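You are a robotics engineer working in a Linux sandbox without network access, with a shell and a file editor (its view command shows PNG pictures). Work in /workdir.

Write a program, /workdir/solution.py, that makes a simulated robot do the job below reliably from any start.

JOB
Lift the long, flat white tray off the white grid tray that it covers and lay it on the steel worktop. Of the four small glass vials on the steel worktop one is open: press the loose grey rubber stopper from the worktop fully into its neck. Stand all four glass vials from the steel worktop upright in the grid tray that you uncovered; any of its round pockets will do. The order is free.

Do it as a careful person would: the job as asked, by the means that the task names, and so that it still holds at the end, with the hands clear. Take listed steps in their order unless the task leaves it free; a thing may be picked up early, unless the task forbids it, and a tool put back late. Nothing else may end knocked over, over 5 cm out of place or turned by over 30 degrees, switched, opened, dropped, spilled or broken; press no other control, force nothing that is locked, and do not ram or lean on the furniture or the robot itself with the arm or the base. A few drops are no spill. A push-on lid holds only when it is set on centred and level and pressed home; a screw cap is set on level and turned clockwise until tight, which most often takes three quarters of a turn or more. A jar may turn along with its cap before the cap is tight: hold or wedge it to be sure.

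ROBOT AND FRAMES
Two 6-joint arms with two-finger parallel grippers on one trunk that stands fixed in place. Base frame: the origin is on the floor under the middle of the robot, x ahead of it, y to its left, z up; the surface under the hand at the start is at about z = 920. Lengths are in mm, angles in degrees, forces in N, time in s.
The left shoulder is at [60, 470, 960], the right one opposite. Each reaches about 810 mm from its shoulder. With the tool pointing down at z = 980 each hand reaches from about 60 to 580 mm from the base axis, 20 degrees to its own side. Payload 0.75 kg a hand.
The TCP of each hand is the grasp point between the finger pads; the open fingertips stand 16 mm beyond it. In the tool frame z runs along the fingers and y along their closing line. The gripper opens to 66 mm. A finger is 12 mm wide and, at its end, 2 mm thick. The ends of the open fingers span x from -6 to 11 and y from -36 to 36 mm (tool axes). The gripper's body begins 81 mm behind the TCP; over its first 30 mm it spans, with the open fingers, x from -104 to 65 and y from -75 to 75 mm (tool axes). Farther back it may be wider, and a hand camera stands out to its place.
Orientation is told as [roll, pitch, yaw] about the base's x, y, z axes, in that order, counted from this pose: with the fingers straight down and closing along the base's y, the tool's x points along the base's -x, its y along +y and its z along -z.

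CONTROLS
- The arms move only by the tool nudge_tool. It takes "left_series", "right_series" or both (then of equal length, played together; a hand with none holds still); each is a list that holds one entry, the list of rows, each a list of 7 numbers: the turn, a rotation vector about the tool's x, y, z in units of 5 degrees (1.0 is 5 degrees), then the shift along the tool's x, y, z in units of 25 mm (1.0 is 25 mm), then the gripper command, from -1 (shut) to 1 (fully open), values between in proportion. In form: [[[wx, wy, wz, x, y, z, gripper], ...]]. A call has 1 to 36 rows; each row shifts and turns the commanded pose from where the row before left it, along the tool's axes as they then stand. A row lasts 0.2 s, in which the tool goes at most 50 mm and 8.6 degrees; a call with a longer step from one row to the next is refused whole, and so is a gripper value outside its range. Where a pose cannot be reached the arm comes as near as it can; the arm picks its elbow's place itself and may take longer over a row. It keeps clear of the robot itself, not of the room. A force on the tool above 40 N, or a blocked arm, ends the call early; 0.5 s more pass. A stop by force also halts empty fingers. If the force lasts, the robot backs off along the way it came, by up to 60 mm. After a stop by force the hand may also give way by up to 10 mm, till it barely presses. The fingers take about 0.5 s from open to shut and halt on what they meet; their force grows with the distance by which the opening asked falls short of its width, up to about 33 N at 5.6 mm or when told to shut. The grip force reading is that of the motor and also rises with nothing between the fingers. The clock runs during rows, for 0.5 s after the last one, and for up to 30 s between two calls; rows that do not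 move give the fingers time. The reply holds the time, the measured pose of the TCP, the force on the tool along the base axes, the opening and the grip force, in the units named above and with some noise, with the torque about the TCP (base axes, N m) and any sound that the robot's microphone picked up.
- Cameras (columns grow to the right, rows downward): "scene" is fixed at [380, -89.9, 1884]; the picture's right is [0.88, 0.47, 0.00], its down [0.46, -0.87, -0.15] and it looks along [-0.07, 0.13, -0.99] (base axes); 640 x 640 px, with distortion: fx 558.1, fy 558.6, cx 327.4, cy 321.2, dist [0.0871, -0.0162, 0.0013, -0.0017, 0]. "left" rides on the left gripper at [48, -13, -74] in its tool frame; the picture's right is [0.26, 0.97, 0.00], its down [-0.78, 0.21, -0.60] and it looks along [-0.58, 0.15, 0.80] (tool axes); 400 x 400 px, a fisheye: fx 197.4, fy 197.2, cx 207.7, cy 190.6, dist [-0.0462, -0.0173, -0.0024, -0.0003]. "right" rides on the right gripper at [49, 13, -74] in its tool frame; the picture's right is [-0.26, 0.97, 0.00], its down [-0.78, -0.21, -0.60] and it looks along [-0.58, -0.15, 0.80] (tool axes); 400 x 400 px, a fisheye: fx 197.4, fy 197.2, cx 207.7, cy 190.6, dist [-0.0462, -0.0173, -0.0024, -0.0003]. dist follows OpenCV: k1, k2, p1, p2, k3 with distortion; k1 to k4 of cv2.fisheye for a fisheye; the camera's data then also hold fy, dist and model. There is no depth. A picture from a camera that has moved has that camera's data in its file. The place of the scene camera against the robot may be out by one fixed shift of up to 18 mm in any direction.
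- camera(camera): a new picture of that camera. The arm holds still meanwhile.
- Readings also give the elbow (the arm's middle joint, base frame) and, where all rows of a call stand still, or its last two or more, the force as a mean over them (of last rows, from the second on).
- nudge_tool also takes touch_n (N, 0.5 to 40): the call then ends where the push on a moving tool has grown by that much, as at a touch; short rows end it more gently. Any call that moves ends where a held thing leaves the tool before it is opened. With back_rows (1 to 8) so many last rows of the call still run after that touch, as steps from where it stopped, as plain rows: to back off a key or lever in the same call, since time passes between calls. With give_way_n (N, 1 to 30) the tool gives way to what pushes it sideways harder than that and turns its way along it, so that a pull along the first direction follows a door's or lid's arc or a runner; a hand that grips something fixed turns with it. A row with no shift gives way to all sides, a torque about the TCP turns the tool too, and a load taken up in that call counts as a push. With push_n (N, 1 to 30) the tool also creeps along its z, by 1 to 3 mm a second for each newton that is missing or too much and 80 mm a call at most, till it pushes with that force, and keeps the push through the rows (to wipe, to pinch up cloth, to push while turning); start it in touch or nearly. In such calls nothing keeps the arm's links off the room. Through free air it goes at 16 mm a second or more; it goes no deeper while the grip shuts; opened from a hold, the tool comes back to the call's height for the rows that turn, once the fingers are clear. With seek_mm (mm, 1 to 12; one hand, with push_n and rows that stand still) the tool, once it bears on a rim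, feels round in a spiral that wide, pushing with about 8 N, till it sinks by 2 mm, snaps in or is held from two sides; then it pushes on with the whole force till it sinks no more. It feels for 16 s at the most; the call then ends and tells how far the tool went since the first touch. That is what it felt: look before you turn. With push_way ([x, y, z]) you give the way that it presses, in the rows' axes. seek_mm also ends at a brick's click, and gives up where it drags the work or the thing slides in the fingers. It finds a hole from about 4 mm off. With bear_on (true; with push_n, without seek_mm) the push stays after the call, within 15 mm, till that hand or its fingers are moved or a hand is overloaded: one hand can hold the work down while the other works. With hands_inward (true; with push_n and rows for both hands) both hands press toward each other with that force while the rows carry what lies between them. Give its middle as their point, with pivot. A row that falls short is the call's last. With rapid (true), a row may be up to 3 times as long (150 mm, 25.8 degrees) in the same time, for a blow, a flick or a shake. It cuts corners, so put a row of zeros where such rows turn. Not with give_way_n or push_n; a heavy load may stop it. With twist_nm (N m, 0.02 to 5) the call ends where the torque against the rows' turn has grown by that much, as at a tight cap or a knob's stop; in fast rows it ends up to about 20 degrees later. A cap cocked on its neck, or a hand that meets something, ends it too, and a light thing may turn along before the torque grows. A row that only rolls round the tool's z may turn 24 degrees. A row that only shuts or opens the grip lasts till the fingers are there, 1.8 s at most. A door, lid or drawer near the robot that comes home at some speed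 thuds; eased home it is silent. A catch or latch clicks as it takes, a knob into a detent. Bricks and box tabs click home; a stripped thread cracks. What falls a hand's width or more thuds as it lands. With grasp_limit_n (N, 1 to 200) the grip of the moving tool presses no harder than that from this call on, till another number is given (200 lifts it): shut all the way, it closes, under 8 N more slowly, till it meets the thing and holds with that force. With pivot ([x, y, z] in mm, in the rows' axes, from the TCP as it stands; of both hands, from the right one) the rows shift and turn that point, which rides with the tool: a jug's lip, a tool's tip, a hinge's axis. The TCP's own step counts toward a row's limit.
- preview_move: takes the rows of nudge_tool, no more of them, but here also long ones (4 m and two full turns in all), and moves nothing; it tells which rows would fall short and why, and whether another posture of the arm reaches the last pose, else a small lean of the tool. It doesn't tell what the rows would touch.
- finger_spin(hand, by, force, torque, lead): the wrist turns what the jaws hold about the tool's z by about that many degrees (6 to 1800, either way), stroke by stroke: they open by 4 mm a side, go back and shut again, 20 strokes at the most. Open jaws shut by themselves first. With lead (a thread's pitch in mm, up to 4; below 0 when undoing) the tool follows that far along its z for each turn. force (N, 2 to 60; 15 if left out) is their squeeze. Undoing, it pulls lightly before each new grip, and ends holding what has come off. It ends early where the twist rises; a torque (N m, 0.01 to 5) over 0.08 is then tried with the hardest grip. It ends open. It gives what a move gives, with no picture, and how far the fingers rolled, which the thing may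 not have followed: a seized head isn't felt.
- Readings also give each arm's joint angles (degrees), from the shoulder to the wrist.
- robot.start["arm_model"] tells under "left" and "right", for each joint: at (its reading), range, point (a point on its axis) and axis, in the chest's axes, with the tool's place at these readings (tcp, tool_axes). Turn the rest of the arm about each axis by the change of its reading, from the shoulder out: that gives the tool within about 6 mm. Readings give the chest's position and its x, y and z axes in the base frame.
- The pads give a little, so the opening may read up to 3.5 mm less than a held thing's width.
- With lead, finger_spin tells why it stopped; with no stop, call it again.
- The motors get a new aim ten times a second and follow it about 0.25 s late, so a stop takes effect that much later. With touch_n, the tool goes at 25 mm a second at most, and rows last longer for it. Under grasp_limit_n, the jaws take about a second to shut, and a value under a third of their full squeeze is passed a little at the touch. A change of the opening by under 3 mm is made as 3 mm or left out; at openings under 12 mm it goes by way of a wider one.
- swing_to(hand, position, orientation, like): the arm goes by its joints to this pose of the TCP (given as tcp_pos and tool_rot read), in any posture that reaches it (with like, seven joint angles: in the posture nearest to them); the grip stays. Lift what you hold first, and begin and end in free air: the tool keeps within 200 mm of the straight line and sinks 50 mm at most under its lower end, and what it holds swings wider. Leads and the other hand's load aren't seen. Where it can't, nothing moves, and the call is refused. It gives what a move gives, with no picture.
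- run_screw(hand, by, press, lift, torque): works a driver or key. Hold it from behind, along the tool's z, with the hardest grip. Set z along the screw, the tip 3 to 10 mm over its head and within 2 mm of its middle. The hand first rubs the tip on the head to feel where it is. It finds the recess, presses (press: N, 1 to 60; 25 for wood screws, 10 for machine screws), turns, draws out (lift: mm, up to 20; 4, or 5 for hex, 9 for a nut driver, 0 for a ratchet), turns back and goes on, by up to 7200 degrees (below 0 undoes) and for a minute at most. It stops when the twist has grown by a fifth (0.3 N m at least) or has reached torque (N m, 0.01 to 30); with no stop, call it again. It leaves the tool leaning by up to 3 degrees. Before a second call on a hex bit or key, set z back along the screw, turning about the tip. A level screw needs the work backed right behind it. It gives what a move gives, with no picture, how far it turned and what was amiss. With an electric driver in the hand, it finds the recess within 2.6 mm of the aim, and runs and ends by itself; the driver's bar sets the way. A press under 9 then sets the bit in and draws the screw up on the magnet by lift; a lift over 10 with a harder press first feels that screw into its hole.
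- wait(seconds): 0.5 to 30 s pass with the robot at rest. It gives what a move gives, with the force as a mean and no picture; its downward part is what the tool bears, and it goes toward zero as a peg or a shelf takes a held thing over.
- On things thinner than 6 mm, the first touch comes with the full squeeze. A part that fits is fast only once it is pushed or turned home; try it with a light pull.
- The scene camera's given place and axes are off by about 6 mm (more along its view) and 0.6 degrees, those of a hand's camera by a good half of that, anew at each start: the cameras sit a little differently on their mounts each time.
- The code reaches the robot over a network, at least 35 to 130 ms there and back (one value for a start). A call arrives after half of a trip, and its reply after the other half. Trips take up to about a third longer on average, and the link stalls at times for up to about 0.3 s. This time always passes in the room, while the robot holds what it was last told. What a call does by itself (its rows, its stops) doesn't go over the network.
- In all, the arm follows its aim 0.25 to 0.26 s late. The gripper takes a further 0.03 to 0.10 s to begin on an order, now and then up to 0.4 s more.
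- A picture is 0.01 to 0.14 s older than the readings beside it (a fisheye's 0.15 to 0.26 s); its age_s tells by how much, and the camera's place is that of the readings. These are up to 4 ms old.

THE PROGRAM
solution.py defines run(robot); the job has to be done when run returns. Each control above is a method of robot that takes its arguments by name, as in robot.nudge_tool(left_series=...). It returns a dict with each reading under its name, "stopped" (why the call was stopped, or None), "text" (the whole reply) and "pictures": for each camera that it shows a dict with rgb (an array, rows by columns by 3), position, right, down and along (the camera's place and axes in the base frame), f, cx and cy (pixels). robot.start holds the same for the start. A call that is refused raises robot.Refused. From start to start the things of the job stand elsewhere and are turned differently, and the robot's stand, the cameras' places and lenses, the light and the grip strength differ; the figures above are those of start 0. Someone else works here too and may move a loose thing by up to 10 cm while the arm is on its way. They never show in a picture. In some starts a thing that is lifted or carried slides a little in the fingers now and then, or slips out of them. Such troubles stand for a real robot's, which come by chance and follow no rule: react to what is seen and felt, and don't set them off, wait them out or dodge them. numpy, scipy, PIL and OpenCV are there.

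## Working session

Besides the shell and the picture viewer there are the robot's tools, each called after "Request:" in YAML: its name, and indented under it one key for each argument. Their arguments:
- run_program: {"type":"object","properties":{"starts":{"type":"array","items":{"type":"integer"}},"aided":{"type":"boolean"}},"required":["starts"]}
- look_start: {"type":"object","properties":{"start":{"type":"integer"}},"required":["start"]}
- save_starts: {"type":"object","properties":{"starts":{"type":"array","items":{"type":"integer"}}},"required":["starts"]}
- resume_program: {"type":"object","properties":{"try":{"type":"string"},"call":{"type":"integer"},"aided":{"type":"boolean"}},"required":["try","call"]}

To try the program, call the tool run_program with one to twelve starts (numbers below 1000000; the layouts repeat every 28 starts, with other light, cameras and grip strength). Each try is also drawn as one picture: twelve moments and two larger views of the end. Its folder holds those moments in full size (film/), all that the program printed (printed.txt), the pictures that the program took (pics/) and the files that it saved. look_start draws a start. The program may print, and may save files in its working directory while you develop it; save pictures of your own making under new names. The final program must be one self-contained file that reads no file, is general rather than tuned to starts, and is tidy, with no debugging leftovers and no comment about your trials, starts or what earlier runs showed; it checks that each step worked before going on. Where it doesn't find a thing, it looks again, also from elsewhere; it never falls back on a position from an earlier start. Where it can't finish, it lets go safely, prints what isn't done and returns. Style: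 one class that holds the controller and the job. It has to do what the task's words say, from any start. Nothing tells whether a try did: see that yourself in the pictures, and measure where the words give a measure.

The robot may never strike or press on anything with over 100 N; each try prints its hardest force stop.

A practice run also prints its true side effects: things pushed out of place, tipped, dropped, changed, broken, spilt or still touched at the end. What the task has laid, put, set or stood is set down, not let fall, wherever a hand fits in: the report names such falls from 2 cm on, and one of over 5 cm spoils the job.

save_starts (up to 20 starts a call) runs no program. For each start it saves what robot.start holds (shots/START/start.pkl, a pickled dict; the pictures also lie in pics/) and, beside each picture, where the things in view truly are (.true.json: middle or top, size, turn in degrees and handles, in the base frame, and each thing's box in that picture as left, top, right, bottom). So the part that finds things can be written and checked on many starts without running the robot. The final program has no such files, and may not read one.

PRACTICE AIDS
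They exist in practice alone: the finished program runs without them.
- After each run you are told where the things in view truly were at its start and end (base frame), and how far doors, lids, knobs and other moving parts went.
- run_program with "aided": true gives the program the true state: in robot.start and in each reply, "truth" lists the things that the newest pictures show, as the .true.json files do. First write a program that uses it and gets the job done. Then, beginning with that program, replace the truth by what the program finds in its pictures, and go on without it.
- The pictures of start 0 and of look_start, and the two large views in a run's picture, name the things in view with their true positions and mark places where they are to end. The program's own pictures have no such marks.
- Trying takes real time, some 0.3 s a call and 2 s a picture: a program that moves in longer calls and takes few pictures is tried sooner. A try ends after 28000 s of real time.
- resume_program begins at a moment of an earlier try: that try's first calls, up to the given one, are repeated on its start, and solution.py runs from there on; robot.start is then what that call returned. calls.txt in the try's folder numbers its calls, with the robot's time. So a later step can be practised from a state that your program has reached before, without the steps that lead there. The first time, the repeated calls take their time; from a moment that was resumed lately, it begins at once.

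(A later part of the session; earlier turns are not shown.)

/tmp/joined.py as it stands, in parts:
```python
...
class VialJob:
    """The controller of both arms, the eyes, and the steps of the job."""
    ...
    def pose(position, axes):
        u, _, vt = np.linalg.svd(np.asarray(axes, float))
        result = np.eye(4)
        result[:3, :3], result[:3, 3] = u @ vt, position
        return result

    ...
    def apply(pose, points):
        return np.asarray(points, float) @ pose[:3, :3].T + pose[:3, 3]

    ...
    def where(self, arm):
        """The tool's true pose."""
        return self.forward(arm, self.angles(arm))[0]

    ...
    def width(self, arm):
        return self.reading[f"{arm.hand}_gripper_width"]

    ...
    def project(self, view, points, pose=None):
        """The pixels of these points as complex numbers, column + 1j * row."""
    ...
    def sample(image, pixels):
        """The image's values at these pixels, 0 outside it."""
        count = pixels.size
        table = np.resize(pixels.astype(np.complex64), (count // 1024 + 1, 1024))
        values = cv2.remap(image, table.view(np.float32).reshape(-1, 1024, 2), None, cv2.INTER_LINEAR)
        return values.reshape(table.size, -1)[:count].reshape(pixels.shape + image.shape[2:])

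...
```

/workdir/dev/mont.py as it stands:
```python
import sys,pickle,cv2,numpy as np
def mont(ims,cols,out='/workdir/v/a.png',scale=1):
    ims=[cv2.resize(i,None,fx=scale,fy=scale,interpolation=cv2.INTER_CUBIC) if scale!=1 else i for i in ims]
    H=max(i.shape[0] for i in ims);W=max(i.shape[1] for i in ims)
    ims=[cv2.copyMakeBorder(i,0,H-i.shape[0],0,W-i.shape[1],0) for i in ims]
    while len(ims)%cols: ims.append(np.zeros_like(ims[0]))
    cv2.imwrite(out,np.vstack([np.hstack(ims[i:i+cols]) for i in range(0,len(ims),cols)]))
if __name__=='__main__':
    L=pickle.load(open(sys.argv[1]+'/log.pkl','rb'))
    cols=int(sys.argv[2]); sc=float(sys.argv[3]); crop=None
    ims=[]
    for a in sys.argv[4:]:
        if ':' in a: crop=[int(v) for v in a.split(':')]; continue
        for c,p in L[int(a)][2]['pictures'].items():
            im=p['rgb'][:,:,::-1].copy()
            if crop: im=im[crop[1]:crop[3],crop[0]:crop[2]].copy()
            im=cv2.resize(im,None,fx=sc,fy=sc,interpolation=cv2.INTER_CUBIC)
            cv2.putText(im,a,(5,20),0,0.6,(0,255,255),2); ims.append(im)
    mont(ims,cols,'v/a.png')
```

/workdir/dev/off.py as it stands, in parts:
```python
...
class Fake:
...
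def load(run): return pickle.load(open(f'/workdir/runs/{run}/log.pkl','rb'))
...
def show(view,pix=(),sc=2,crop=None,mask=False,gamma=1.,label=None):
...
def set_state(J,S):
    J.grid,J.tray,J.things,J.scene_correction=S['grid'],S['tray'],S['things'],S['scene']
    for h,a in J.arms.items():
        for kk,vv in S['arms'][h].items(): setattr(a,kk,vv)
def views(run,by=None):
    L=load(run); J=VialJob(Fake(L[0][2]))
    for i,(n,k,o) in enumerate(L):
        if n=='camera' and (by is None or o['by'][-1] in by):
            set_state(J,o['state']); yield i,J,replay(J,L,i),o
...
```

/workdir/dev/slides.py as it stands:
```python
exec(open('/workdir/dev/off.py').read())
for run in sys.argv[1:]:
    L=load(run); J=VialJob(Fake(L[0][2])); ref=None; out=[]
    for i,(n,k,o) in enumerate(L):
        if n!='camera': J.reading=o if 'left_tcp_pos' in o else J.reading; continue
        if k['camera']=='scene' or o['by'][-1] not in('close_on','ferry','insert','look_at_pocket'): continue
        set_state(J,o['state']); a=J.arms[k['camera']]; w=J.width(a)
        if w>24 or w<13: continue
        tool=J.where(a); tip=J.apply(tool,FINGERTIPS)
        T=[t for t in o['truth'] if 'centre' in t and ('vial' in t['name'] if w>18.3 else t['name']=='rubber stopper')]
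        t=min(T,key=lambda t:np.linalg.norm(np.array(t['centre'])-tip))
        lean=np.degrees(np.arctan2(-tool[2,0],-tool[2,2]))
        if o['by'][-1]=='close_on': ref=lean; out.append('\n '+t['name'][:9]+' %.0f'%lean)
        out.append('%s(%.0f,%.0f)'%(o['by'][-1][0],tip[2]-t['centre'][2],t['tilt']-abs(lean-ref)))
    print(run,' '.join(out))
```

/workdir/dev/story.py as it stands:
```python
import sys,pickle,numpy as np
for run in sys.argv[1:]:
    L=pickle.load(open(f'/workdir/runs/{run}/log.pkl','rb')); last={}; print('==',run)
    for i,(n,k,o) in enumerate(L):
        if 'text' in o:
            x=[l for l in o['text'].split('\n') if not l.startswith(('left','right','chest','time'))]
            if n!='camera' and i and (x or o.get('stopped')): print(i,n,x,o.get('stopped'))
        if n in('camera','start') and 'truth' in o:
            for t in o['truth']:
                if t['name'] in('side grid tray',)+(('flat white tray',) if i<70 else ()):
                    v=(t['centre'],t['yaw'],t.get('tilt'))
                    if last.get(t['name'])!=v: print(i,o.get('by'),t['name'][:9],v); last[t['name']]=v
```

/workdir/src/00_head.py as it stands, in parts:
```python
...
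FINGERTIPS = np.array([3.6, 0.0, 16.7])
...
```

Request:
run_program:
  starts: [8,10,18,19,20,21,22,23]
  aided: true

```text
start 8: the program ran to its end; ended at 551 s after 341 calls; force stops 0; side effects: none; picture: runs/035_start8/film.png
truly, at the start (base frame, mm): flat white tray middle [430.0, 150.0, 957.0], turned -90.0 degrees; steel worktop top [426.0, 297.0, 920.0], turned -90.0 degrees; glass vial middle [449.0, -41.0, 944.0], turned 58.0 degrees; side grid tray middle [430.0, 150.0, 934.0], turned -90.0 degrees; stoppered vial middle [530.0, 350.0, 944.0], turned -90.0 degrees; stoppered vial middle [520.0, -50.0, 944.0], turned -90.0 degrees; stoppered vial middle [360.0, -150.0, 944.0], turned -90.0 degrees; rubber stopper middle [360.0, -150.0, 966.0], turned -90.0 degrees; rubber stopper middle [330.0, -50.0, 925.0], turned -90.0 degrees; rubber stopper middle [530.0, 350.0, 966.0], turned -90.0 degrees; rubber stopper middle [520.0, -50.0, 966.0], turned -90.0 degrees; lane stop peg middle [670.0, 455.0, 928.0], slid to 0.0 (shut 0.0, open 25.0)
truly, at the end (base frame, mm): flat white tray middle [360.0, 470.0, 929.0], turned -90.0 degrees; steel worktop top [426.0, 297.0, 920.0], turned -90.0 degrees; glass vial middle [357.0, 68.0, 956.0], turned 74.0 degrees; side grid tray middle [431.0, 150.0, 934.0], turned -90.0 degrees; stoppered vial middle [502.0, 231.0, 956.0], turned -103.0 degrees; stoppered vial middle [429.0, 69.0, 956.0], turned -60.0 degrees; stoppered vial middle [504.0, 68.0, 956.0], turned -56.0 degrees; rubber stopper middle [357.0, 68.0, 978.0], turned -80.0 degrees; rubber stopper middle [429.0, 69.0, 978.0], turned -60.0 degrees; steel dish middle [330.0, -510.0, 929.0], turned -90.0 degrees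; rubber stopper middle [502.0, 231.0, 978.0], turned -103.0 degrees; rubber stopper middle [504.0, 68.0, 978.0], turned -56.0 degrees
truly, parts that move: lane stop peg slides from 0 (shut) to 25 (open) mm: 0 at the start, 0 to 0 on the way, 0 at the end; infeed switch turns from 0 (shut) to 60 (open) degrees: 0 at the start, 0 to 0 on the way, 0 at the end; main switch turns from 0 (shut) to 60 (open) degrees: 60 at the start, 60 to 60 on the way, 60 at the end

start 10: the program ran to its end; ended at 547 s after 332 calls; force stops 0; side effects: none; picture: runs/035_start10/film.png
truly, at the start (base frame, mm): flat white tray middle [430.0, -50.0, 957.0], turned -90.0 degrees; steel worktop top [426.0, 97.0, 920.0], turned -90.0 degrees; glass vial middle [438.0, -255.0, 944.0], turned -97.0 degrees; side grid tray middle [430.0, -50.0, 934.0], turned -90.0 degrees; stoppered vial middle [530.0, 150.0, 944.0], turned -90.0 degrees; stoppered vial middle [520.0, -250.0, 944.0], turned -90.0 degrees; stoppered vial middle [360.0, -350.0, 944.0], turned -90.0 degrees; rubber stopper middle [360.0, -350.0, 966.0], turned -90.0 degrees; rubber stopper middle [330.0, -250.0, 925.0], turned -90.0 degrees; rubber stopper middle [520.0, -250.0, 966.0], turned -90.0 degrees; rubber stopper middle [530.0, 150.0, 966.0], turned -90.0 degrees
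truly, at the end (base frame, mm): flat white tray middle [360.0, 270.0, 929.0], turned -90.0 degrees; steel worktop top [426.0, 97.0, 920.0], turned -90.0 degrees; glass vial middle [430.0, -131.0, 956.0], turned -84.0 degrees; side grid tray middle [430.0, -50.0, 934.0], turned -90.0 degrees; stoppered vial middle [393.0, 32.0, 956.0], turned -109.0 degrees; stoppered vial middle [502.0, -132.0, 956.0], turned -77.0 degrees; stoppered vial middle [357.0, -132.0, 956.0], turned -63.0 degrees; rubber stopper middle [357.0, -132.0, 978.0], turned -63.0 degrees; rubber stopper middle [430.0, -131.0, 978.0], turned -88.0 degrees; rubber stopper middle [393.0, 32.0, 978.0], turned -109.0 degrees; rubber stopper middle [502.0, -132.0, 978.0], turned -77.0 degrees
truly, parts that move: lane stop peg slides from 0 (shut) to 25 (open) mm: 0 at the start, 0 to 0 on the way, 0 at the end; main switch turns from 0 (shut) to 60 (open) degrees: 60 at the start, 60 to 60 on the way, 60 at the end

start 18: the program ran to its end; ended at 590 s after 356 calls; force stops 1, the hardest at 40 N; side effects: none; picture: runs/035_start18/film.png
truly, at the start (base frame, mm): flat white tray middle [430.0, 50.0, 957.0], turned -90.0 degrees; steel worktop top [426.0, 197.0, 920.0], turned -90.0 degrees; glass vial middle [394.0, -304.0, 944.0], turned 15.0 degrees; side grid tray middle [430.0, 50.0, 934.0], turned -90.0 degrees; stoppered vial middle [530.0, 250.0, 944.0], turned -90.0 degrees; stoppered vial middle [520.0, -150.0, 944.0], turned -90.0 degrees; stoppered vial middle [360.0, -250.0, 944.0], turned -90.0 degrees; rubber stopper middle [360.0, -250.0, 966.0], turned -90.0 degrees; rubber stopper middle [330.0, -150.0, 925.0], turned -90.0 degrees; rubber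 stopper middle [520.0, -150.0, 966.0], turned -90.0 degrees; rubber stopper middle [530.0, 250.0, 966.0], turned -90.0 degrees
truly, at the end (base frame, mm): flat white tray middle [361.0, 430.0, 929.0], turned -90.0 degrees; steel worktop top [426.0, 197.0, 920.0], turned -90.0 degrees; glass vial middle [358.0, -31.0, 956.0], turned 42.0 degrees; side grid tray middle [430.0, 50.0, 934.0], turned -90.0 degrees; stoppered vial middle [467.0, 130.0, 956.0], turned -106.0 degrees; stoppered vial middle [429.0, -32.0, 956.0], turned -75.0 degrees; stoppered vial middle [502.0, -32.0, 956.0], turned -81.0 degrees; rubber stopper middle [358.0, -31.0, 978.0], turned -81.0 degrees; rubber stopper middle [467.0, 130.0, 978.0], turned -106.0 degrees; rubber stopper middle [429.0, -32.0, 978.0], turned -75.0 degrees; rubber stopper middle [502.0, -32.0, 978.0], turned -81.0 degrees
truly, parts that move: lane stop peg slides from 0 (shut) to 25 (open) mm: 0 at the start, 0 to 0 on the way, 0 at the end; infeed switch turns from 0 (shut) to 60 (open) degrees: 0 at the start, 0 to 0 on the way, 0 at the end; main switch turns from 0 (shut) to 60 (open) degrees: 60 at the start, 60 to 60 on the way, 60 at the end

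start 19: the program ran to its end; ended at 560 s after 338 calls; force stops 0; side effects: none; picture: runs/035_start19/film.png
truly, at the start (base frame, mm): flat white tray middle [480.0, 0.0, 957.0], turned -90.0 degrees; steel worktop top [477.0, 147.0, 920.0], turned -90.0 degrees; glass vial middle [426.0, -201.0, 944.0], turned 1.0 degrees; side grid tray middle [480.0, 0.0, 934.0], turned -90.0 degrees; stoppered vial middle [580.0, 200.0, 944.0], turned -90.0 degrees; stoppered vial middle [570.0, -200.0, 944.0], turned -90.0 degrees; stoppered vial middle [410.0, -300.0, 944.0], turned -90.0 degrees; rubber stopper middle [410.0, -300.0, 966.0], turned -90.0 degrees; rubber stopper middle [380.0, -200.0, 925.0], turned -90.0 degrees; rubber stopper middle [570.0, -200.0, 966.0], turned -90.0 degrees; rubber stopper middle [580.0, 200.0, 966.0], turned -90.0 degrees
truly, at the end (base frame, mm): flat white tray middle [418.0, 319.0, 929.0], turned -91.0 degrees; steel worktop top [477.0, 147.0, 920.0], turned -90.0 degrees; glass vial middle [407.0, -81.0, 956.0], turned 8.0 degrees; side grid tray middle [480.0, 0.0, 934.0], turned -90.0 degrees; stoppered vial middle [479.0, 82.0, 956.0], turned -107.0 degrees; stoppered vial middle [480.0, -81.0, 956.0], turned -75.0 degrees; stoppered vial middle [553.0, -82.0, 956.0], turned -76.0 degrees; rubber stopper middle [407.0, -81.0, 978.0], turned -93.0 degrees; rubber stopper middle [479.0, 82.0, 978.0], turned -107.0 degrees; rubber stopper middle [480.0, -81.0, 978.0], turned -75.0 degrees
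truly, parts that move: lane stop peg slides from 0 (shut) to 25 (open) mm: 0 at the start, 0 to 0 on the way, 0 at the end; infeed switch turns from 0 (shut) to 60 (open) degrees: 0 at the start, 0 to 0 on the way, 0 at the end; main switch turns from 0 (shut) to 60 (open) degrees: 60 at the start, 60 to 60 on the way, 60 at the end
102 Setback: the open vial is not where it was

start 20: the program ran to its end; ended at 531 s after 334 calls; force stops 1, the hardest at 40 N; side effects: none; picture: runs/035_start20/film.png
truly, at the start (base frame, mm): flat white tray middle [430.0, 50.0, 957.0], turned -90.0 degrees; steel worktop top [427.0, 197.0, 920.0], turned -90.0 degrees; glass vial middle [313.0, -214.0, 944.0], turned -47.0 degrees; side grid tray middle [430.0, 50.0, 934.0], turned -90.0 degrees; stoppered vial middle [530.0, 250.0, 944.0], turned -90.0 degrees; stoppered vial middle [520.0, -150.0, 944.0], turned -90.0 degrees; stoppered vial middle [360.0, -250.0, 944.0], turned -90.0 degrees; rubber stopper middle [360.0, -250.0, 966.0], turned -90.0 degrees; rubber stopper middle [330.0, -150.0, 925.0], turned -90.0 degrees; rubber stopper middle [520.0, -150.0, 966.0], turned -90.0 degrees; rubber stopper middle [530.0, 250.0, 966.0], turned -90.0 degrees
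truly, at the end (base frame, mm): flat white tray middle [359.0, 371.0, 929.0], turned -90.0 degrees; steel worktop top [427.0, 197.0, 920.0], turned -90.0 degrees; glass vial middle [358.0, -31.0, 956.0], turned 11.0 degrees; side grid tray middle [430.0, 50.0, 934.0], turned -90.0 degrees; stoppered vial middle [430.0, 131.0, 956.0], turned -110.0 degrees; stoppered vial middle [430.0, -32.0, 956.0], turned -75.0 degrees; stoppered vial middle [503.0, -32.0, 956.0], turned -81.0 degrees; rubber stopper middle [358.0, -31.0, 978.0], turned -78.0 degrees; rubber stopper middle [430.0, 131.0, 978.0], turned -110.0 degrees; rubber stopper middle [430.0, -32.0, 978.0], turned -75.0 degrees; rubber stopper middle [503.0, -32.0, 978.0], turned -81.0 degrees
truly, parts that move: lane stop peg slides from 0 (shut) to 25 (open) mm: 0 at the start, 0 to 0 on the way, 0 at the end; infeed switch turns from 0 (shut) to 60 (open) degrees: 0 at the start, 0 to 0 on the way, 0 at the end; main switch turns from 0 (shut) to 60 (open) degrees: 60 at the start, 60 to 60 on the way, 60 at the end

start 21: the program ran to its end; ended at 575 s after 361 calls; force stops 0; side effects: none; picture: runs/035_start21/film.png
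truly, at the start (base frame, mm): flat white tray middle [430.0, 50.0, 957.0], turned -90.0 degrees; steel worktop top [426.0, 197.0, 920.0], turned -90.0 degrees; glass vial middle [410.0, -246.0, 944.0], turned 74.0 degrees; side grid tray middle [430.0, 50.0, 934.0], turned -90.0 degrees; stoppered vial middle [530.0, 250.0, 944.0], turned -90.0 degrees; stoppered vial middle [520.0, -150.0, 944.0], turned -90.0 degrees; stoppered vial middle [360.0, -250.0, 944.0], turned -90.0 degrees; rubber stopper middle [330.0, -150.0, 925.0], turned -90.0 degrees; rubber stopper middle [360.0, -250.0, 966.0], turned -90.0 degrees; rubber stopper middle [520.0, -150.0, 966.0], turned -90.0 degrees; rubber stopper middle [530.0, 250.0, 966.0], turned -90.0 degrees
truly, at the end (base frame, mm): flat white tray middle [362.0, 450.0, 929.0], turned -90.0 degrees; steel worktop top [426.0, 197.0, 920.0], turned -90.0 degrees; glass vial middle [358.0, -30.0, 956.0], turned 98.0 degrees; side grid tray middle [430.0, 50.0, 934.0], turned -90.0 degrees; stoppered vial middle [429.0, 131.0, 956.0], turned -108.0 degrees; stoppered vial middle [430.0, -31.0, 956.0], turned -74.0 degrees; stoppered vial middle [503.0, -32.0, 956.0], turned -81.0 degrees; rubber stopper middle [358.0, -30.0, 978.0], turned -81.0 degrees; rubber stopper middle [429.0, 131.0, 978.0], turned -108.0 degrees; rubber stopper middle [430.0, -31.0, 978.0], turned -74.0 degrees; rubber stopper middle [503.0, -32.0, 978.0], turned -81.0 degrees
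truly, parts that move: lane stop peg slides from 0 (shut) to 25 (open) mm: 0 at the start, 0 to 0 on the way, 0 at the end; infeed switch turns from 0 (shut) to 60 (open) degrees: 0 at the start, 0 to 0 on the way, 0 at the end; main switch turns from 0 (shut) to 60 (open) degrees: 60 at the start, 60 to 60 on the way, 60 at the end

start 22: the program ran to its end; ended at 559 s after 354 calls; force stops 1, the hardest at 40 N; side effects: none; picture: runs/035_start22/film.png
truly, at the start (base frame, mm): flat white tray middle [430.0, 50.0, 957.0], turned -90.0 degrees; steel worktop top [427.0, 197.0, 920.0], turned -90.0 degrees; glass vial middle [377.0, -147.0, 944.0], turned -23.0 degrees; side grid tray middle [430.0, 50.0, 934.0], turned -90.0 degrees; stoppered vial middle [530.0, 250.0, 944.0], turned -90.0 degrees; stoppered vial middle [520.0, -150.0, 944.0], turned -90.0 degrees; stoppered vial middle [360.0, -250.0, 944.0], turned -90.0 degrees; rubber stopper middle [330.0, -150.0, 925.0], turned -90.0 degrees; rubber stopper middle [360.0, -250.0, 966.0], turned -90.0 degrees; rubber stopper middle [520.0, -150.0, 966.0], turned -90.0 degrees; rubber stopper middle [530.0, 250.0, 966.0], turned -90.0 degrees
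truly, at the end (base frame, mm): flat white tray middle [364.0, 431.0, 929.0], turned -90.0 degrees; steel worktop top [427.0, 197.0, 920.0], turned -90.0 degrees; glass vial middle [357.0, -31.0, 956.0], turned -11.0 degrees; side grid tray middle [430.0, 50.0, 934.0], turned -90.0 degrees; stoppered vial middle [430.0, 131.0, 956.0], turned -108.0 degrees; stoppered vial middle [430.0, -32.0, 956.0], turned -74.0 degrees; stoppered vial middle [504.0, -32.0, 956.0], turned -81.0 degrees; rubber stopper middle [357.0, -31.0, 978.0], turned -82.0 degrees; rubber stopper middle [430.0, 131.0, 978.0], turned -108.0 degrees; rubber stopper middle [430.0, -32.0, 978.0], turned -74.0 degrees; rubber stopper middle [504.0, -32.0, 978.0], turned -81.0 degrees
truly, parts that move: lane stop peg slides from 0 (shut) to 25 (open) mm: 0 at the start, 0 to 0 on the way, 0 at the end; infeed switch turns from 0 (shut) to 60 (open) degrees: 0 at the start, 0 to 0 on the way, 0 at the end

start 23: the program ran to its end; ended at 588 s after 362 calls; force stops 1, the hardest at 40 N; side effects: none; picture: runs/035_start23/film.png
truly, at the start (base frame, mm): flat white tray middle [430.0, 100.0, 957.0], turned -90.0 degrees; steel worktop top [426.0, 247.0, 920.0], turned -90.0 degrees; glass vial middle [381.0, -109.0, 944.0], turned -166.0 degrees; side grid tray middle [430.0, 100.0, 934.0], turned -90.0 degrees; stoppered vial middle [530.0, 300.0, 944.0], turned -90.0 degrees; stoppered vial middle [520.0, -100.0, 944.0], turned -90.0 degrees; stoppered vial middle [360.0, -200.0, 944.0], turned -90.0 degrees; rubber stopper middle [330.0, -100.0, 925.0], turned -90.0 degrees; rubber stopper middle [360.0, -200.0, 966.0], turned -90.0 degrees; rubber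 stopper middle [520.0, -100.0, 966.0], turned -90.0 degrees; rubber stopper middle [530.0, 300.0, 966.0], turned -90.0 degrees
truly, at the end (base frame, mm): flat white tray middle [363.0, 481.0, 929.0], turned -90.0 degrees; steel worktop top [426.0, 247.0, 920.0], turned -90.0 degrees; glass vial middle [357.0, 18.0, 956.0], turned -156.0 degrees; side grid tray middle [430.0, 100.0, 934.0], turned -90.0 degrees; stoppered vial middle [503.0, 181.0, 956.0], turned -102.0 degrees; stoppered vial middle [429.0, 20.0, 956.0], turned -75.0 degrees; stoppered vial middle [503.0, 19.0, 956.0], turned -94.0 degrees; rubber stopper middle [357.0, 18.0, 978.0], turned -85.0 degrees; rubber stopper middle [429.0, 20.0, 978.0], turned -75.0 degrees; rubber stopper middle [503.0, 181.0, 978.0], turned -102.0 degrees; steel dish middle [330.0, -560.0, 929.0], turned -90.0 degrees
truly, parts that move: lane stop peg slides from 0 (shut) to 25 (open) mm: 0 at the start, 0 to 0 on the way, 0 at the end
```

```bash
cd /workdir; python3 dev/slides.py $(ls runs | grep ^035) | tr -d '\n' | sed 's/035_/\n/g; s/stoppered/S/g; s/glass via/O/g; s/rubber st/R/g' | cut -c1-330; echo; grep -h -E "insert|above floor" runs/035*/out.txt | awk '{print $2,$3,$4,$5}' | sort | uniq -c | sort -k2 | awk '{printf "%s; ", $0}' | sed 's/  */ /g'; echo; grep -E "^(9[0-9]|10[0-9]|11[0-9]) " runs/035_start19/out.txt | cut -c1-150; python3 dev/story.py 035_start8 | cut -c1-140 | tail -8
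```

```text
start10  O 20 c(9,0)  O -0 c(-5,0) f(-4,-0) l(-4,-0) i(-5,0)  S 5 c(-4,0) f(-4,-0) l(-4,0) i(-4,0)  S 10 c(-3,0) f(-3,0) l(-3,0) i(-3,0)  S 0 c(-3,0) f(-3,-0) l(-3,-0) i(-3,0)  R 0 c(1,0) f(0,0) l(1,0) i(0,0)
start18  S 0 c(9,0)  O -0 c(-3,0) f(-2,0) l(-3,-0) i(-4,-0)  S 10 c(-4,0) f(-4,-0) l(-4,-0) i(-5,0)  S -0 c(-4,0) f(-4,-0) l(-3,0) i(-4,0)  S 25 c(-1,0) f(-2,0) l(-1,-0) i(-1,0)  R 5 c(-2,1) f(-1,0) l(-1,0) i(-2,1)
start19  O 20 c(10,0)  O -0 c(-3,0) f(-3,0) l(-3,-0) i(-3,0)  S 15 c(-1,0) f(-1,-0) l(-2,-0) i(-1,-0)  S 15 c(-2,0) f(-2,-0) l(-2,-0) i(-3,-1)  S 25 c(-2,0) f(-2,0) l(-2,-0) i(-2,0)  R -0 c(-2,0) f(-1,-0) l(-1,-0) i(-1,0)
start20  S 0 c(8,0)  O 0 c(-2,0) f(-2,2) l(-2,1) i(-2,-0)  S 10 c(-4,0) f(-4,0) l(-5,0) i(-5,0)  S -0 c(-3,1) f(-4,-0) l(-4,-1) i(-3,-1)  S 25 c(-1,0) f(-1,0) l(-1,1) i(-1,1)  R 5 c(-2,0) f(-1,1) l(-2,0) i(-2,-1)
start21  S 0 c(7,0)  O 0 c(-3,0) f(-3,-0) l(-2,-0) i(-3,-0)  S 10 c(-2,0) f(-2,0) l(-2,-0) i(-2,-0)  S 0 c(-2,0) f(-2,-0) l(-2,1) i(-2,1)  S 25 c(-2,0) f(-1,0) l(-1,-0) i(-2,-0)  R 5 c(-2,0) f(-1,-0) l(-2,0) i(-1,-0)
start22  O -0 c(8,0)  O -0 c(-4,0) f(-5,-0) l(-5,0) i(-4,0)  S 10 c(-2,0) f(-2,-0) l(-2,-0) i(-2,-0)  S -0 c(-2,0) f(-3,0) l(-1,0) i(-2,-0)  S 25 c(-1,0) f(-0,0) l(-1,0) i(-1,1)  R -0 c(0,1) f(1,0) l(1,0) i(-0,1)
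start23  O -0 c(7,0)  O 10 c(-3,0) f(-2,-0) l(-3,0) i(-3,-0)  S 20 c(-6,0) f(-5,-0) l(-5,-0) i(-6,0)  S -0 c(-4,0) f(-4,0) l(-4,-0) i(-4,-0)  S 35 c(-2,0) f(-2,-0) l(-2,-0) i(-2,0)  R 14 c(-0,0) f(-0,-0) l(-1,0) i(-0,0)
start8  O -0 c(8,0)  O 25 c(-2,0) f(-3,-0) l(-3,-0) i(-3,0)  S 35 c(-3,0) f(-3,0) l(-3,0) i(-3,1)  S 0 c(-2,0) f(-3,0) l(-2,0) i(-2,-0)  S 40 c(0,0) f(-0,-0) l(3,-0) i(4,-0)  R 10 c(0,0) f(1,0) l(1,1) i(0,0)

 1 above floor -0.1 ; 1 above floor -0.2 ; 2 above floor -0.3 ; 2 above floor -0.4 ; 1 above floor -0.5 ; 2 above floor 0.0 ; 4 above floor 0.2 ; 4 above floor 0.3 ; 2 above floor 0.4 ; 6 above floor 0.5 ; 2 above floor 0.6 ; 2 above floor 0.7 ; 1 above floor 1.1 ; 1 above floor 3.8 ; 1 above floor 4.3 ; 1 insert 0 4.2 0.3; 1 insert 0 4.5 0.4; 1 insert 0 4.6 -0.1; 1 insert 0 4.7 0.4; 1 insert 0 5.0 -0.4; 1 insert 0 5.1 0.5; 1 insert 0 5.4 0.5; 1 insert 0 6.2 0.5; 2 insert 0 8.0 -0.1; 1 insert 0 8.0 -0.5; 1 insert 0 8.0 -0.6; 2 insert 0 8.0 -0.8; 2 insert 0 8.0 -0.9; 1 insert 0 8.0 -1.0; 1 insert 0 8.0 -1.1; 2 insert 0 8.0 -1.5; 2 insert 0 8.0 -1.7; 2 insert 0 8.0 -1.9; 1 insert 0 8.0 -2.2; 1 insert 0 8.0 -2.4; 1 insert 0 8.0 -2.5; 1 insert 0 8.0 -2.6; 1 insert 0 8.0 -3.3; 1 insert 0 8.0 -3.5; 1 insert 0 8.0 -3.8; 1 insert 0 8.0 0.0; 3 insert 0 8.0 0.3; 2 insert 0 8.0 0.4; 1 insert 0 8.0 0.5; 2 insert 0 8.0 0.6; 
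96 cal right 5 [-0.6  -0.27  0.27  2.45 -1.39  0.87] [ 481.51    3.45  947.78] res 1.0 [-2.49  2.85  3.82]
99 tray [ 420.3   321.35  919.78] 0.79 30
99 filled [] 0.01
99 survey stoppered 411,-298 0.85; stoppered 582,203 0.84; stoppered 572,-198 0.80; open vial 427,-199 0.73; stopper 381,-197 0.84;
99 stow open vial [ 427.4  -198.8   919.78] right 0 4
102 measured open vial [-5.6 12.6  0. ] 0.03
102 Setback: the open vial is not where it was
106 tray [ 420.3   321.35  919.78] 0.79 30
106 filled [] 0.02
106 survey stoppered 411,-298 0.85; stoppered 582,203 0.84; stoppered 572,-198 0.80; open vial 441,-147 0.67; stopper 381,-197 0.82;
106 stow open vial [ 441.   -147.    919.78] right 0 3
109 measured open vial [ 0.6  0.4  0. ] 0.64
112 measured open vial [ 0.  -0.2  0.2] 0.66
119 measured open vial [ 0.2  0.   0. ] 0.73
0 None flat whit ([430.0, 150.0, 957.0], -90.0, 0)
0 None side grid ([430.0, 150.0, 934.0], -90.0, 0)
50 ['step', 'uncover_grid'] flat whit ([428.0, 151.0, 966.0], -90.0, 1)
53 ['step', 'uncover_grid'] flat whit ([360.0, 470.0, 975.0], -90.0, 0)
56 ['step', 'uncover_grid'] flat whit ([361.0, 471.0, 937.0], -90.0, 0)
64 ['step', 'uncover_grid'] flat whit ([360.0, 470.0, 929.0], -90.0, 0)
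280 ['survey', 'locate_grid'] side grid ([431.0, 150.0, 934.0], -90.0, 0)
336 nudge_tool ['heard: snap'] None
```

```bash
cd /workdir; python3 dev/slides.py 026_start8 029_start8 022_start8 2>&1| tr -d '\n' | sed 's/02[0-9]_/\n/g; s/stoppered/S/g; s/glass via/O/g; s/rubber st/R/g' | cut -c1-400; echo; grep -E "^(2[3-8][0-9]) " runs/035_start8/out.txt | cut -c1-150; python3 - <<'E'
exec(open('dev/off.py').read())
L=load('035_start8'); J=VialJob(Fake(L[0][2]))
for i in range(240,278):
    n,k,o=L[i]
    if n=='camera':
        set_state(J,o['state']); a=J.arms['left']; tool=J.where(a); tip=J.apply(tool,FINGERTIPS)
        t=min([t for t in o['truth'] if t['name']=='stoppered vial'],key=lambda t:np.linalg.norm(t['centre']-tip))
        print(i,o['by'][-1],t['centre'],t['tilt'],J.apply(np.linalg.inv(tool),t['centre']),J.width(a),J.reading['left_gripper_force'])
    else: J.reading=o
E
```

```text
start8  O 25 c(-0,0) f(-1,0) l(-0,0) i(-1,-0)  S 35 c(1,0) f(2,0) l(2,-0) i(2,0)  S 0 c(2,0) f(2,-0) l(1,0) i(2,-0)  S 40 c(-2,1) f(-2,0) l(-2,0) i(-2,11) i(-2,18) i(-1,22) i(-2,30) i(-2,28)  R 10 c(-4,2) f(-4,1) l(-5,0) i(-4,1)
start8  O -0 c(8,0)  O 25 c(2,0) f(1,-0) l(2,-0) i(2,-0)  S 35 c(2,0) f(2,0) l(2,-0) i(2,2)  S 0 c(1,0) f(1,0) l(1,0) i(2,1)  S 40 c(0,1) f(-0,-0) l(2,0) i(2,0)  R 10 c(-3,1) f(-3,-0) l(-3,1) i(-3,1)
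start8  O 25 c(1,0) f(0,0) l(1,0) i(1,-1)  S 25 c(1,0) f(2,-1) l(1,-0) i(1,-1) i(1,-0) i(1,-3) i(1,0) i(1,-3) f(0,-3)  S -0 c(-0,0) f(-1,-0) l(0,-1) i(0,0) i(1,1)  S 25 c(-2,0) f(-2,-0) l(-2,-0) i(-2,-2) i(-2,-0) i(-3,-2) i(-3,-1) i(-3,-3) f(-3,-3)  S 25 c(-0,0) f(-0,0) l(1,-0) i(-0,-2) i(-0,-1) i(-0,-2) i(-1,-0) i(-1,-3) f(-1,-3)  S 25 c(-0,0) f(3,6) l(6,10) i(5,1) i(4,-1) i(4,-3) i(4,-1) i(4,-3)

232 measured stoppered vial [-0.2  0.4  0.4] 0.76
240 measured stoppered vial [ 0.   0.2  0.2] 0.61
241 width 19.7 [20.04 -0.09 33.43]
251 pocket [ 2.37  1.85 -0.44] 7
264 insert 0 8.0 -1.5 [ 0.79 -0.41 -9.47]
274 above floor 4.3
280 tray [ 369.72  461.98  920.06] 0.69 30
280 filled [ 0.33  0.23  0.23  0.29] 0.09
280 survey stopper 333,-49 0.84;
280 stopper [333.   -48.8  920.06] left 18
283 measured stopper [ 3.8 -1.   0. ] 0.84
286 measured stopper [ 1.2 -1.2 -0.2] 0.85
240 remeasure [502.0, 231.0, 956.0] 0 [-166.12  -14.44  165.11] 66.0 0.1
243 close_on [360.0, -150.0, 944.0] 0 [ 7.61 -7.89 13.39] 19.7 32.2
248 ferry [361.0, -150.0, 983.0] 3 [ 7.03 -7.72 13.01] 19.7 32.0
251 look_at_pocket [499.0, 67.0, 976.0] 2 [11.42 -5.3  13.39] 19.0 30.2
266 insert [503.0, 69.0, 958.0] 1 [12.3  -4.87 14.02] 19.0 30.0
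```

```bash
cd /workdir; python3 - <<'E'
exec(open('dev/off.py').read())
ims=[]
for run,lo,name,cond in (('030_start8',255,'stoppered vial',lambda t:t['tilt']>80),('030_start11',320,'rubber stopper',lambda t:t['tilt']>80 and t['centre'][2]<930)):
    n=0
    for i,J,v,o in views(run):
        T=[t for t in o['truth'] if t['name']==name and cond(t)]
        if i<lo or not T or n>=8: continue
        G=np.array([t for t in o['truth'] if t['name']=='side grid tray'][0]['centre'])
        c=np.array(T[0]['centre'])+np.r_[J.grid[:2,3]-G[:2],0]; p=J.project(v,c); d=np.linalg.norm(c-v.pose[:3,3])
        if v.arm and (d>300 or J.sample(v.clear,np.array([p]))[0]<.5): continue
        if not v.arm and n: continue
        r=30 if not v.arm or d>200 else 60
        ims.append(show(v,sc=150/r,crop=(int(p.real)-r,int(p.imag)-r,int(p.real)+r,int(p.imag)+r),label=f'{i} {d:.0f}')); n+=1
mont(ims,4)
print([t for t in o['truth'] if t['name']=='rubber stopper'][0])
E
```

```text
{'name': 'rubber stopper', 'centre': [360.0, -24.0, 985.0], 'size': [19.0, 19.0, 10.0], 'yaw': -166.0, 'tilt': 180, 'foot_top_z': [980.0, 990.0]}
```

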